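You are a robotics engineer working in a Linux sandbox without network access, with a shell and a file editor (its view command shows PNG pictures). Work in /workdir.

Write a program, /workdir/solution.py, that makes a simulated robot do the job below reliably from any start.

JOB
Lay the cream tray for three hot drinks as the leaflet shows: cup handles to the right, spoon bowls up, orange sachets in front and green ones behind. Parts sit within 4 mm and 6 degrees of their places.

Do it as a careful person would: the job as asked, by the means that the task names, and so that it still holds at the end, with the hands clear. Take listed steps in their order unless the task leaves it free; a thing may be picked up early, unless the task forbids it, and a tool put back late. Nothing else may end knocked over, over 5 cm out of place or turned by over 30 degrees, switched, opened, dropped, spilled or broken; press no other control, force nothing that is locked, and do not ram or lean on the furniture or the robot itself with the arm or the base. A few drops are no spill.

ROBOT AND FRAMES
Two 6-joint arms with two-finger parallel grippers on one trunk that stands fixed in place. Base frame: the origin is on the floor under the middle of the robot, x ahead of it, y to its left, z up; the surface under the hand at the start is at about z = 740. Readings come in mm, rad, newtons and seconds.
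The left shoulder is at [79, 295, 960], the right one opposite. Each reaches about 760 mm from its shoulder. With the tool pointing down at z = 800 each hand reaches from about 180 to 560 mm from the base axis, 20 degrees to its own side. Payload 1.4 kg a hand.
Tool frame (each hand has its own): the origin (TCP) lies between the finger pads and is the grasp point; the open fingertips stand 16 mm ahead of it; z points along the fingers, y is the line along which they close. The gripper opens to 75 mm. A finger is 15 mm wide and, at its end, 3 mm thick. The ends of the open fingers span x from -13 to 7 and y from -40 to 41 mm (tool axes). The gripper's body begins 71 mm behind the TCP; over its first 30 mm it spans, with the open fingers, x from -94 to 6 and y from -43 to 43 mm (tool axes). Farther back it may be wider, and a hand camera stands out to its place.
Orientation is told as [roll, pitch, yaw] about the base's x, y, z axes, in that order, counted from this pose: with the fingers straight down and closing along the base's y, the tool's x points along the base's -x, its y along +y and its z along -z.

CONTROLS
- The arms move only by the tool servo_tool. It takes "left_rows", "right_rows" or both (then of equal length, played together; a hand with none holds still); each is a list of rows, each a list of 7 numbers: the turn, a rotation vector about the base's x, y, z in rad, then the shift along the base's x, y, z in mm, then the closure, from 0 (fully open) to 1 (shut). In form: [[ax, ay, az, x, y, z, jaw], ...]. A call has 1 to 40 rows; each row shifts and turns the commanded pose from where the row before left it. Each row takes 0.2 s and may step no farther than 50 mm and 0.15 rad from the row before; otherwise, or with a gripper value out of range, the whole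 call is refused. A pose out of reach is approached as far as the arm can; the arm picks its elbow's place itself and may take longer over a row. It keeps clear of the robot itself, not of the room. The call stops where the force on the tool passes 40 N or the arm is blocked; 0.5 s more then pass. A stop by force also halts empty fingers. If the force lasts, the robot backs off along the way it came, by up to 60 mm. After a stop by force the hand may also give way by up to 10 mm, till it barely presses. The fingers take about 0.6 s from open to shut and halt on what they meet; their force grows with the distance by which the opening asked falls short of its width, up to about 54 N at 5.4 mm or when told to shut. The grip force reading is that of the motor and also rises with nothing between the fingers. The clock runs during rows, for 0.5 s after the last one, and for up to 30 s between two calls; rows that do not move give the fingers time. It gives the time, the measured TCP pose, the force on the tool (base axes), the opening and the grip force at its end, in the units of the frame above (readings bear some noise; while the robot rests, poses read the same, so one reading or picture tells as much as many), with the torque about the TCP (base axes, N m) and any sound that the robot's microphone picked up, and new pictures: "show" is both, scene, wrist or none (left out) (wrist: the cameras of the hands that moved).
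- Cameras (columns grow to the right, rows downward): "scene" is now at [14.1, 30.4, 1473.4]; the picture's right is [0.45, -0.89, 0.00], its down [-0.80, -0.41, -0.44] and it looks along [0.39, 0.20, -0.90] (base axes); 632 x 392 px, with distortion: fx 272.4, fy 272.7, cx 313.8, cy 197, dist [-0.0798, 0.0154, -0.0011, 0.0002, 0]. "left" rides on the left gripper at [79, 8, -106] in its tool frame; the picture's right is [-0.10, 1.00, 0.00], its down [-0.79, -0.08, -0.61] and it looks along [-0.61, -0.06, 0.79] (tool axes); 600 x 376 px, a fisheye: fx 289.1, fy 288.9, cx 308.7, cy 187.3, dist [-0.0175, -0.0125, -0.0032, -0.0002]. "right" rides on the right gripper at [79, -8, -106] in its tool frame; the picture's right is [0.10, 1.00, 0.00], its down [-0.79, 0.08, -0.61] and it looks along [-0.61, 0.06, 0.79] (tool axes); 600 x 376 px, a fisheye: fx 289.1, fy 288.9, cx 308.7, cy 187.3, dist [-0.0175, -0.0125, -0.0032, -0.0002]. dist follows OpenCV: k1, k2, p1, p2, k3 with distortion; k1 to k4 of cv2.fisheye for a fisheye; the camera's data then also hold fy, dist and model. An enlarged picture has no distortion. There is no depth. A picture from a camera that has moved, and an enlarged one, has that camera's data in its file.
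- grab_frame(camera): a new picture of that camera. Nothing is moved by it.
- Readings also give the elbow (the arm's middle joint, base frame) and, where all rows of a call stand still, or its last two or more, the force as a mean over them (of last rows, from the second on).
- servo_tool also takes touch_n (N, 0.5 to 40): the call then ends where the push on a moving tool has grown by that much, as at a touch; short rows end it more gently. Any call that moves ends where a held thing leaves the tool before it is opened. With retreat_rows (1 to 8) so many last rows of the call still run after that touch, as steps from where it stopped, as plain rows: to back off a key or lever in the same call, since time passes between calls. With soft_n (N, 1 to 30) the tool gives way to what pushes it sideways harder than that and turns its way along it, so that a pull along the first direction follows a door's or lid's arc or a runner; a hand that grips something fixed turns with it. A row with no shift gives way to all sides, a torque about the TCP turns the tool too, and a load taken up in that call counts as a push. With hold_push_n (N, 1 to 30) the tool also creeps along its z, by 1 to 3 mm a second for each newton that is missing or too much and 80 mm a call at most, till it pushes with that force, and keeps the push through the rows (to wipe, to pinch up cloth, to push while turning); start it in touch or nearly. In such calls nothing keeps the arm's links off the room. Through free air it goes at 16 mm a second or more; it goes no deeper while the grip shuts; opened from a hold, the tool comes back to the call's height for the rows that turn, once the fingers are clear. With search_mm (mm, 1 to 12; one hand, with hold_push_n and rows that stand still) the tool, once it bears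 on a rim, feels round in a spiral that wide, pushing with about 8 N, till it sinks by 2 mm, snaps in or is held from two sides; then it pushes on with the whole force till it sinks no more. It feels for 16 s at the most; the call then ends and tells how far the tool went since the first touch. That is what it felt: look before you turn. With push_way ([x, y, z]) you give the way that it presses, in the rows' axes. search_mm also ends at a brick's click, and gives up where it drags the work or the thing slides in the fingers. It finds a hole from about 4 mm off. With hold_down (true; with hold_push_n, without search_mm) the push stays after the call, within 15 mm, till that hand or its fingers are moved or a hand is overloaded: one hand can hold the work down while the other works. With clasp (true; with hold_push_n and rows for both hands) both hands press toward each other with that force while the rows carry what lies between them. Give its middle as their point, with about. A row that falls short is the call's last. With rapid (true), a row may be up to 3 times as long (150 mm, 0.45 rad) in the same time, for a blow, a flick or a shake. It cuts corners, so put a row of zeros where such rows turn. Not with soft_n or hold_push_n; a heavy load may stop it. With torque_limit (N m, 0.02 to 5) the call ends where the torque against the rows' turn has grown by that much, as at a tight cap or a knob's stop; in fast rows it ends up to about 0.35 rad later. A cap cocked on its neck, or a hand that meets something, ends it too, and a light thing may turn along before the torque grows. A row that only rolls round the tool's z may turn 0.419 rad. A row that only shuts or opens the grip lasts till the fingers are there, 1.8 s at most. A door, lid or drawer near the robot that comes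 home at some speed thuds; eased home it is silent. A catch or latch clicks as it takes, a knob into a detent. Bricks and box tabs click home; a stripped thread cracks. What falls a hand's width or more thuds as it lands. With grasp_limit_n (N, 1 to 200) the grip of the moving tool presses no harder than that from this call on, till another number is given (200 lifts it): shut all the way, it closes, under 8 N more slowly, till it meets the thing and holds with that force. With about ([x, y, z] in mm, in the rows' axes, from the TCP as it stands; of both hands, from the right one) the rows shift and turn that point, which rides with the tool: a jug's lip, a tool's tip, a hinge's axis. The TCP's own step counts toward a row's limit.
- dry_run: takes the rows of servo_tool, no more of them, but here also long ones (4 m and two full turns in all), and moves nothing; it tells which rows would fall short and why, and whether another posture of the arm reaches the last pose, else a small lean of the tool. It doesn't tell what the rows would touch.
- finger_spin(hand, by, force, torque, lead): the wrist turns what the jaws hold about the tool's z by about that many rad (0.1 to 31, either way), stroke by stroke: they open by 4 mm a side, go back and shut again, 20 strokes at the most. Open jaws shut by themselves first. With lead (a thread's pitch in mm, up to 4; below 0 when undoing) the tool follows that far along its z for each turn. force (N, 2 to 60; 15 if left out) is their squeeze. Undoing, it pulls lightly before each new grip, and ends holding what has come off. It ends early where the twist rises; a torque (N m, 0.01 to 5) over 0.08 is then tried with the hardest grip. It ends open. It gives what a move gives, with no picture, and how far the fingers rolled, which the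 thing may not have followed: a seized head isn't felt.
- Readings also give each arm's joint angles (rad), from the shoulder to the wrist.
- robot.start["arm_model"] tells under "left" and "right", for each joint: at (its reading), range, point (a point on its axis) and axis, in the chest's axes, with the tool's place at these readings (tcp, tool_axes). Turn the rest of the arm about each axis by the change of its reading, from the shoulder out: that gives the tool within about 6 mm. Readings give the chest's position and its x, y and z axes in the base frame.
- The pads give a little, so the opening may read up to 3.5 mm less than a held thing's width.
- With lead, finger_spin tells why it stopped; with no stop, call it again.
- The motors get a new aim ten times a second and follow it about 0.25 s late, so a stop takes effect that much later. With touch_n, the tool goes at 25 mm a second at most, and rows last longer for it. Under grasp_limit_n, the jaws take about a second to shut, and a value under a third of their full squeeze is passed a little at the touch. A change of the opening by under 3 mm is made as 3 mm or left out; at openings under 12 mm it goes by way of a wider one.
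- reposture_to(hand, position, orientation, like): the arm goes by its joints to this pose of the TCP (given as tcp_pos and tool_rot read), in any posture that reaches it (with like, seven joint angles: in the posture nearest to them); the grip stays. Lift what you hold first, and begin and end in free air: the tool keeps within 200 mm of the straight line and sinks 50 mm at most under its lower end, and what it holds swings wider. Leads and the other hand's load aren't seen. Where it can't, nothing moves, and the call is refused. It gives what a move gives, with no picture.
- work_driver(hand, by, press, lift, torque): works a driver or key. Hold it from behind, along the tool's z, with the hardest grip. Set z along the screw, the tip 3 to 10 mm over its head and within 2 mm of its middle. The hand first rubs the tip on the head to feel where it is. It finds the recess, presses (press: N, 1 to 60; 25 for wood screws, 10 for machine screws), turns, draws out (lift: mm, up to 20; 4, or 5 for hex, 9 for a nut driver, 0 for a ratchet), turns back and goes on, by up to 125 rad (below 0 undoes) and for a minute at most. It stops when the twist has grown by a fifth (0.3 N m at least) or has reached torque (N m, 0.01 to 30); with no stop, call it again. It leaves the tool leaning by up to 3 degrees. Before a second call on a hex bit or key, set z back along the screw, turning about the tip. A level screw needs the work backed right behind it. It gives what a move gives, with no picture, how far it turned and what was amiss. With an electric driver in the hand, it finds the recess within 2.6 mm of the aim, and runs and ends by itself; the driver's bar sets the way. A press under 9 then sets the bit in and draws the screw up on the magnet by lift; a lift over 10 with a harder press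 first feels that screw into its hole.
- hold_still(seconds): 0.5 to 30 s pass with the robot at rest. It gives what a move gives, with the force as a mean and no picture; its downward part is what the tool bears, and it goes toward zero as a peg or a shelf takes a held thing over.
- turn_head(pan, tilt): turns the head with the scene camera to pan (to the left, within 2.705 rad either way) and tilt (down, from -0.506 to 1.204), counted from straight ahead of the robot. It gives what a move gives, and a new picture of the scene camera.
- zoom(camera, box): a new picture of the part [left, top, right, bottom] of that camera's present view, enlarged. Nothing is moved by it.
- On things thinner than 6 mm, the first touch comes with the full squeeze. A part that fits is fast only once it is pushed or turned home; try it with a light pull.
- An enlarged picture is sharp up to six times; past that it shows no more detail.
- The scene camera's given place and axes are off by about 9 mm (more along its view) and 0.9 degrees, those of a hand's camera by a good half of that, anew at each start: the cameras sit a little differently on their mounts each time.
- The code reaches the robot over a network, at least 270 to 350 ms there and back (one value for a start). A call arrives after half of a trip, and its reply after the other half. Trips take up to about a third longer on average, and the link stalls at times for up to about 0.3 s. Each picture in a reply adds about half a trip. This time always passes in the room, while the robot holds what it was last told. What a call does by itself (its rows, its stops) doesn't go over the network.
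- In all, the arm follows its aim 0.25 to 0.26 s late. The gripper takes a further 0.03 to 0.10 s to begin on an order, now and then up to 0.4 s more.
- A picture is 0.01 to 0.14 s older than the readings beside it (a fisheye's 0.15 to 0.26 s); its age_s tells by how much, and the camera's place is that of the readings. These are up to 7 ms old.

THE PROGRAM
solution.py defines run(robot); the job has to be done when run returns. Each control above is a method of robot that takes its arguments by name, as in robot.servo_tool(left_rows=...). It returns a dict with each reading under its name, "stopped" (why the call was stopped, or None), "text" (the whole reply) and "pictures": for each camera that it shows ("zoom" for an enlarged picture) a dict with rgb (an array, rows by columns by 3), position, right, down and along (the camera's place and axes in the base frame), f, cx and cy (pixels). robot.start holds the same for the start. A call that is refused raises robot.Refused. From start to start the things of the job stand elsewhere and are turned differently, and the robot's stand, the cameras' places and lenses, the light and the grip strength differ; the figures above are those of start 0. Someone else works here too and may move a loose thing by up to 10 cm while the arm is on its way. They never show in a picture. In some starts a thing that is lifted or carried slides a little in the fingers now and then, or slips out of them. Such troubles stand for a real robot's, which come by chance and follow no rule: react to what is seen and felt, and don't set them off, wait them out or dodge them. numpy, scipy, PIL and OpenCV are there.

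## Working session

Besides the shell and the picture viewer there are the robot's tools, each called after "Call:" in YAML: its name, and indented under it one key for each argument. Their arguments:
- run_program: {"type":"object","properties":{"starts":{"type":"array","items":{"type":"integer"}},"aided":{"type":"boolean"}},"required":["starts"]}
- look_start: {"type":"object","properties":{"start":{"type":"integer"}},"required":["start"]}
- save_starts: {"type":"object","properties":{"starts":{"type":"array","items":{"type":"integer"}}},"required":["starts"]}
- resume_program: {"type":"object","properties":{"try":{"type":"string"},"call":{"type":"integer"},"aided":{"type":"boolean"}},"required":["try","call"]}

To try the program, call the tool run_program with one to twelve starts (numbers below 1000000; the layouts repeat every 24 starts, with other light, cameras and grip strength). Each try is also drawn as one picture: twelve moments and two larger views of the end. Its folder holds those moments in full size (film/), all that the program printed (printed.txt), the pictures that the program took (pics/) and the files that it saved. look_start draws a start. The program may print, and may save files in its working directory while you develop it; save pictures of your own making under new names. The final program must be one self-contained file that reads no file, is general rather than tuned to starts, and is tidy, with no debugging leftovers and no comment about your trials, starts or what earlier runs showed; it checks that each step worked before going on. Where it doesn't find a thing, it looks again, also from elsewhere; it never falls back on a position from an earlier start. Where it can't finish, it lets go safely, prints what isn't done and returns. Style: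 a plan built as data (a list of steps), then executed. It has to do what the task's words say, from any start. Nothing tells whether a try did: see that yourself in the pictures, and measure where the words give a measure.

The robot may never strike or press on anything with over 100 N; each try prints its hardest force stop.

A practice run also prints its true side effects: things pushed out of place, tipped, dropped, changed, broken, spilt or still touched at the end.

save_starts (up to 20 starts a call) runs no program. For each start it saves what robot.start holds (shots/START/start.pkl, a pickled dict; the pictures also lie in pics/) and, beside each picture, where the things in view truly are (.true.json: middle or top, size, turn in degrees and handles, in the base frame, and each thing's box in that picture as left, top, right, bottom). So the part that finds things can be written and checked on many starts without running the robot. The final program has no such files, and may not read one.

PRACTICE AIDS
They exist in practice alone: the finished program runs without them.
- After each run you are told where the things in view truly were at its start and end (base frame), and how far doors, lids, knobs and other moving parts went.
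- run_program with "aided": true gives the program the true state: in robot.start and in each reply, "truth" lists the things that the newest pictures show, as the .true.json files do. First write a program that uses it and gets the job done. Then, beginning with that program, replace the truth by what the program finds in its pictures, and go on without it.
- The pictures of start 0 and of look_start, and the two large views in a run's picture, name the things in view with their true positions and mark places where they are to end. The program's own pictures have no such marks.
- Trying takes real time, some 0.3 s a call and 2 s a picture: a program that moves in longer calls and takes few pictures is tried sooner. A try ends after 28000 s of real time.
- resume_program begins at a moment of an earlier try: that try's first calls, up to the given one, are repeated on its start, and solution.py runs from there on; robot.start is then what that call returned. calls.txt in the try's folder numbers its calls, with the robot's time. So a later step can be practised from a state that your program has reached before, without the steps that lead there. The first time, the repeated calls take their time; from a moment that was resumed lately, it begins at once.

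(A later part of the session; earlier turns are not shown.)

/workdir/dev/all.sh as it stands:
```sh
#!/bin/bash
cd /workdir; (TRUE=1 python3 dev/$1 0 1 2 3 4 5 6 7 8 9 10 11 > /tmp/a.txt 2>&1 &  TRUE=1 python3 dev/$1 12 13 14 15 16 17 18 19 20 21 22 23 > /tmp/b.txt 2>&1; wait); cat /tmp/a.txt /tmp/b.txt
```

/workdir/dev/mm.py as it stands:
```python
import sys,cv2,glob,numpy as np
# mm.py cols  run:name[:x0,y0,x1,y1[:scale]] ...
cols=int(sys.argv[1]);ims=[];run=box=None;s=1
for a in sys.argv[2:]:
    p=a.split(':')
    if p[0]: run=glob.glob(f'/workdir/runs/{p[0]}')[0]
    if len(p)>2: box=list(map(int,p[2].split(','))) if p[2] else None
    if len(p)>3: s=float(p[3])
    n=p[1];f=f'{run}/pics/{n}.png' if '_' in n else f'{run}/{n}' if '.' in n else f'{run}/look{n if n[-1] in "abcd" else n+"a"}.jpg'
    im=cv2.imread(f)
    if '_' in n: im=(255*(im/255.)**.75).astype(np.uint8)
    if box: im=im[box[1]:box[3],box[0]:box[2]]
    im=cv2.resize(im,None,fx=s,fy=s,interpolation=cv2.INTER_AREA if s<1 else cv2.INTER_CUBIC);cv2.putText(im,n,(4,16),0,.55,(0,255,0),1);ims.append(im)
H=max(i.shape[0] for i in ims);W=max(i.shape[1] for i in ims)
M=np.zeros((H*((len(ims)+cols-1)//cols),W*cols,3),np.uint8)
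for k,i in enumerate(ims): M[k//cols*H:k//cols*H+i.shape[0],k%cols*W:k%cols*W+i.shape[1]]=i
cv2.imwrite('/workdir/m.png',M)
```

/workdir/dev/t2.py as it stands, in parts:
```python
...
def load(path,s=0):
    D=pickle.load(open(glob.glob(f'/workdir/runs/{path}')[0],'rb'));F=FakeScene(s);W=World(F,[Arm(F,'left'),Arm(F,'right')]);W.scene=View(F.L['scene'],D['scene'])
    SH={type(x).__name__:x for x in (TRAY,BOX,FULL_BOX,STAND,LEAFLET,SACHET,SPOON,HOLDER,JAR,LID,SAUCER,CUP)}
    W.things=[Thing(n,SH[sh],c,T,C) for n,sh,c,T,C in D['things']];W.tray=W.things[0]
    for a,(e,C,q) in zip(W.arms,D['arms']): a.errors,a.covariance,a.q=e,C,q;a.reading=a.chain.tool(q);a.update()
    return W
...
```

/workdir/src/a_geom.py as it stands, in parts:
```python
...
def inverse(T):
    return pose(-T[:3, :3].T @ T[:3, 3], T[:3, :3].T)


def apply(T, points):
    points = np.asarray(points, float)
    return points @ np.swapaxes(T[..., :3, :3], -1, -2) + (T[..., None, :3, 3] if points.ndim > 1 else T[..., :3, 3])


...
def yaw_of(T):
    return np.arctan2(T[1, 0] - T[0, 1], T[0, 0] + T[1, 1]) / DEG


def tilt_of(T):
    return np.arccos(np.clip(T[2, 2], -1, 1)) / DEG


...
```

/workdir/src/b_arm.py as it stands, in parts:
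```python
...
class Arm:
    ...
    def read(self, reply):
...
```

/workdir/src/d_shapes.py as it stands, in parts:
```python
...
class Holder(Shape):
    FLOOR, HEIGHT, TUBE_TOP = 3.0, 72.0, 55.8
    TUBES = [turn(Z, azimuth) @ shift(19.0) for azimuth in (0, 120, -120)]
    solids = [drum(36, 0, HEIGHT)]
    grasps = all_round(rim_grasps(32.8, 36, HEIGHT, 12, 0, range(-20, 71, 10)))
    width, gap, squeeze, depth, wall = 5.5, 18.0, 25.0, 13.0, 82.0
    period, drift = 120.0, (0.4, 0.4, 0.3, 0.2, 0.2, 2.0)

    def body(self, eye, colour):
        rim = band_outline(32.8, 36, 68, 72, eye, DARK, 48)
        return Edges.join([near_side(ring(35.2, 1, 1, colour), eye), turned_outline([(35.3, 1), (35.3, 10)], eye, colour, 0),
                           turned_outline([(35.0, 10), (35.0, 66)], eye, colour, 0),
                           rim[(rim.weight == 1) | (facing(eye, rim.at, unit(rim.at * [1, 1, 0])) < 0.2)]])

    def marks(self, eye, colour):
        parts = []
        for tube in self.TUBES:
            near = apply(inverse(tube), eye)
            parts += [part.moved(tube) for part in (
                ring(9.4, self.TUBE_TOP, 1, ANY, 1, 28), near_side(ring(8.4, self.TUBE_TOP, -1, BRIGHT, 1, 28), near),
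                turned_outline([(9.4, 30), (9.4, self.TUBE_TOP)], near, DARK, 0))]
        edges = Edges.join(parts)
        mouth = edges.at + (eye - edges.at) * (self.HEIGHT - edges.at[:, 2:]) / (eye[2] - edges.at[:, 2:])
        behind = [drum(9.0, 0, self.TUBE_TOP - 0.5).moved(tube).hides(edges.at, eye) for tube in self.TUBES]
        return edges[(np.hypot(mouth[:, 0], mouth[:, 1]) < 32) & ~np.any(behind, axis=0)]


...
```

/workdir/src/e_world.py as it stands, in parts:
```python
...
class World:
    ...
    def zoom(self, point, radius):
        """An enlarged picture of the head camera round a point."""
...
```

Call:
run_program:
  starts: [7]

```text
start 7: the program ran to its end; ended at 133 s after 57 calls; force stops 0; side effects: none; picture: runs/022_start7/film.png
truly, at the start (base frame, mm): cream guest tray middle [416.0, 301.0, 768.0], turned -91.0 degrees; red saucer middle [379.0, 788.0, 755.0], turned -156.0 degrees; red cup middle [359.0, 37.0, 775.0], turned 59.0 degrees; green saucer middle [484.0, 590.0, 759.0], turned -91.0 degrees; green cup middle [259.0, -86.0, 775.0], turned -16.0 degrees; blue saucer middle [264.0, 587.0, 759.0], turned -91.0 degrees; blue cup middle [260.0, 32.0, 775.0], turned 9.0 degrees; small mesh holder middle [550.0, 744.0, 785.0], turned -39.0 degrees; little spoon middle [435.0, -131.0, 814.0], turned -91.0 degrees; little spoon middle [477.0, -132.0, 814.0], turned -91.0 degrees; little spoon middle [519.0, -132.0, 814.0], turned -91.0 degrees; green sachet middle [491.0, -47.0, 794.0], turned -91.0 degrees; green sachet middle [464.0, 23.0, 794.0], turned -91.0 degrees; purple sachet middle [518.0, 23.0, 794.0], turned -91.0 degrees; purple sachet middle [464.0, -47.0, 794.0], turned -91.0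 degrees; orange sachet middle [518.0, -47.0, 794.0], turned -91.0 degrees
truly, at the end (base frame, mm): cream guest tray middle [416.0, 301.0, 768.0], turned -91.0 degrees; red saucer middle [379.0, 788.0, 755.0], turned -156.0 degrees; red cup middle [359.0, 37.0, 775.0], turned 59.0 degrees; green saucer middle [484.0, 590.0, 759.0], turned -91.0 degrees; green cup middle [259.0, -86.0, 775.0], turned -16.0 degrees; blue saucer middle [264.0, 587.0, 759.0], turned -91.0 degrees; blue cup middle [260.0, 32.0, 775.0], turned 9.0 degrees; small mesh holder middle [550.0, 744.0, 785.0], turned -39.0 degrees; little spoon middle [435.0, -131.0, 814.0], turned -91.0 degrees; little spoon middle [477.0, -132.0, 814.0], turned -91.0 degrees; little spoon middle [519.0, -132.0, 814.0], turned -91.0 degrees; green sachet middle [491.0, -47.0, 794.0], turned -91.0 degrees; green sachet middle [464.0, 23.0, 794.0], turned -91.0 degrees; purple sachet middle [518.0, 23.0, 794.0], turned -91.0 degrees; purple sachet middle [464.0, -47.0, 794.0], turned -91.0 degrees; orange sachet middle [518.0, -47.0, 794.0], turned -91.0 degrees
191.3900088324732 [307.0 131.6]
205.4772901822909 [310.0 125.7]
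205.4772901822909 [305.5 125.4]
191.3900088324732 [303.7 128.5]
```

```bash
cd /workdir; python3 - <<'E'
import cv2,glob,numpy as np
fs=sorted(glob.glob('runs/022_start7/pics/*zoom.png'))[-4:]
ims=[cv2.imread(f)[::-1,::-1] for f in fs];ims=[np.clip(i*(235/np.percentile(i,95)),0,255).astype(np.uint8) for i in ims]
cv2.imwrite('m.png',np.vstack([np.hstack(ims[:2]),np.hstack(ims[2:])]))
E
```

```text
(no output)
```

View /workdir/m.png

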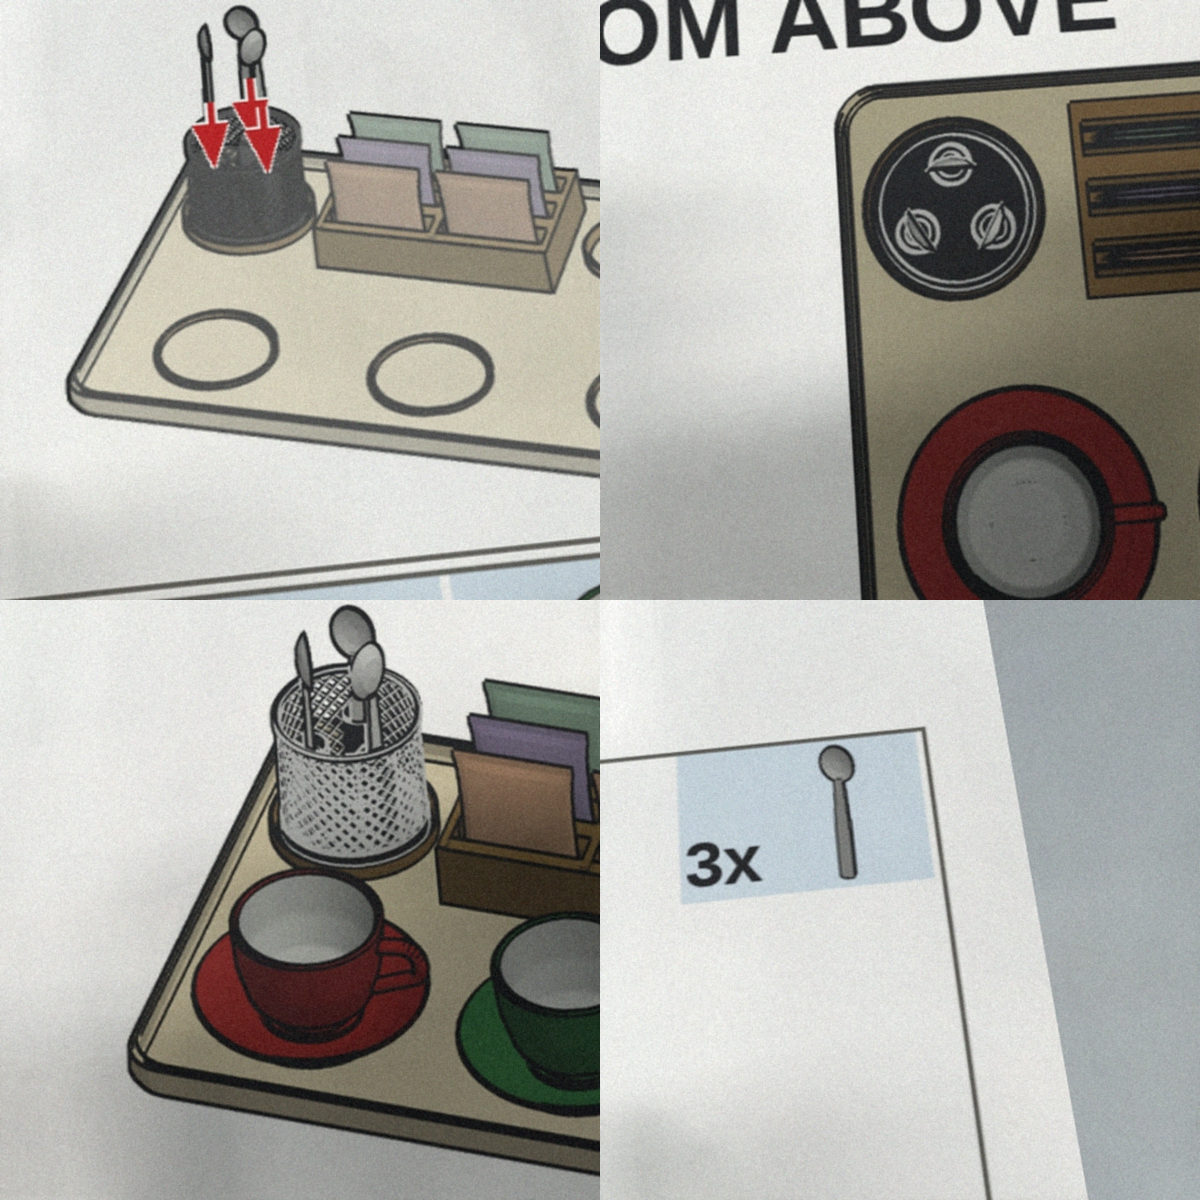

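```bash
cd /workdir; for o in 021 210 120 201; do echo O=$o; O=$o dev/all.sh t9.py > /tmp/o$o.txt; python3 - <<E
import re
L=open('/tmp/o$o.txt').read().splitlines()
print('fails',[l.split()[0] for l in L if 'FAIL' in l],'moves',sum(len(re.findall(r'\d+[lr]\(',l)) for l in L),'handovers',sum(l.count('>') for l in L),'max',[max(map(int,re.findall(r'(\d+)[lr]\(',l))) for l in L])
E
done
```

```text
O=021
fails [] moves 125 handovers 39 max [14, 21, 18, 18, 24, 16, 18, 12, 20, 18, 24, 18, 24, 25, 23, 14, 18, 14, 20, 22, 18, 14, 22, 21]
O=210
fails ['1', '4', '8', '10', '12', '13', '14', '17', '22'] moves 108 handovers 37 max [39, 15, 39, 36, 17, 36, 74, 41, 19, 36, 19, 74, 17, 20, 18, 85, 36, 10, 61, 36, 74, 39, 18, 37]
O=120
fails ['1', '4', '8', '10', '12', '13', '14', '17', '22'] moves 95 handovers 41 max [39, 20, 72, 72, 20, 72, 82, 41, 20, 72, 20, 82, 20, 19, 20, 85, 81, 12, 53, 36, 82, 39, 20, 37]
O=201
fails [] moves 129 handovers 39 max [14, 24, 18, 18, 26, 15, 18, 14, 20, 18, 26, 18, 26, 27, 26, 14, 18, 14, 20, 31, 18, 14, 24, 31]
```

```bash
cd /workdir; sed -i 's/for azimuth in (0, 120, -120)\]/for azimuth in (0, -120, 120)]/' src/d_shapes.py; cat > /tmp/v.py <<'E'
exec(open('/workdir/dev/t2.py').read().split("if __name__")[0])
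for r,s in (('021_start7',7),('021_start3',3)):
    W=load(r+'/end.pkl',s);T=inverse(W.tray.pose)
    for t in W.things:
        if t.name in('holder','spoon'): P=T@t.pose;print(t.name,apply(P,t.shape.middle),round(yaw_of(P),1),round(tilt_of(P),1))
E
python3 /tmp/v.py; sed -n '/===== holder/,/===== spoon/p' runs/021_start7/log.txt | cut -c1-170; grep -n "lower 0\|placed" runs/021_start7/log.txt; python3 dev/mm.py 3 021_start7:018b:200,50,800,580 :026b :034b :047b
```

```text
spoon [ 90.39 150.75  68.9 ] -177.2 0.6
spoon [ 60.79 164.39  68.77] 120.5 0.7
spoon [ 61.55 129.33  68.85] 63.6 3.3
holder [ 71.14 149.01  40.67] 4.0 0.0
spoon [  24.08 -432.65   65.26] 1.7 0.5
spoon [ 63.76 165.67  68.92] 119.2 0.7
spoon [ 65.59 131.99  68.85] 61.0 0.6
holder [ 73.05 150.02  40.86] 122.7 0.0
===== holder 20
route holder 4.1 left True
L010 cam[0.5 -1.5 -2.6 -0.5 0.2 0.0] hhol 0.73/134 [-0.2 1.7 0.8 0.1 -0.0 0.9] tray 0.00/0
L011 cam[0.4 -0.0 -0.2 -0.1 -0.0 -0.0] hhol 0.87/120 [-0.6 -0.2 0.2 0.0 0.0 -0.1] tray 0.00/0
  approach [-1.3 -0.1  0.1  0.3 -0.1  0.2]
L012 cam[0.4 -0.3 0.0 -0.0 -0.0 -0.0] hhol 0.80/115 [-0.4 0.3 -0.1 0.0 0.0 -0.0] tray 0.00/0
  at [-0.5  0.4  1.1  0.1  0.0  0.2] [0.2 0.5 1.3]
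  width 4.2
L013 cam[0.0 0.0 0.0 0.0 0.0 0.0] hhol 0.84/105 [-0.3 -0.1 0.0 0.1 -0.2 -0.0] tray 0.00/0
  put cost 2.05 [2.1 inf]
L014 cam[-0.1 0.1 -1.1 -0.1 0.0 -0.0] hhol 0.79/160 [-0.1 -0.2 -0.2 0.1 -0.1 -0.1] tray 0.95/686
  lower 35.0 [ 6.7  0.5  6.6  0.4 -1.8 -0.7] [ 0.1 -0.5 -2.0]
L015 cam[0.1 -0.6 0.0 -0.0 -0.0 -0.1] hhol 0.77/171 [-0.3 0.2 0.6 -0.0 -0.1 0.3] tray 0.92/674
  lower 13.2 [-2.1  0.3 -1.3 -0.1  0.6  0.3] [-0.4  1.0  0.8]
  at rim [-0.1 -0.1  0.4 -0.1  0.7  0.5]
L016 cam[0.1 0.2 -0.4 -0.0 -0.1 0.0] hhol 0.83/87 [0.3 -0.1 -0.6 -0.1 0.0 -0.3] tray 0.91/357
  lower 0 [ 0.0  0.1 -0.0  0.1  0.6  0.3] [-0.3 -0.3  3.7]
L017 cam[0.1 0.1 -0.1 -0.0 -0.0 -0.0] hhol 0.76/222 [-2.2 -0.2 -0.7 0.2 0.8 1.2] tray 0.94/685
  placed (0.3343766810522501, 0.7756016882422401)
===== spoon 23
35:  lower 0 [ 0.0  0.1 -0.0  0.1  0.6  0.3] [-0.3 -0.3  3.7]
37:  placed (0.3343766810522501, 0.7756016882422401)
54:  lower 0 [-0.6 -0.1  0.6 -1.1  0.5 -1.2] [0.0 0.0 2.8]
56:  placed (1.3469739443744677, 1.7735987424944146)
73:  lower 0 [-0.6  0.8 -0.9 -0.2  1.6  1.1] [ 0.7 -0.5  1.4]
75:  placed (1.2899939960260582, 2.5896652424438904)
101:  lower 0 [-0.4 -0.1 -0.6 -0.4  0.8  0.1] [-0.2 -0.3  4.0]
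103:  placed (2.899325203143197, 3.339102036601114)[ WARN:0@0.010] global loadsave.cpp:275 findDecoder imread_('/workdir/runs/021_start7/look018b.jpg'): can't open/read file: check file path/integrity
Traceback (most recent call last):
  File "/workdir/dev/mm.py", line 12, in <module>
    if box: im=im[box[1]:box[3],box[0]:box[2]]
               ~~^^^^^^^^^^^^^^^^^^^^^^^^^^^^^
TypeError: 'NoneType' object is not subscriptable
```

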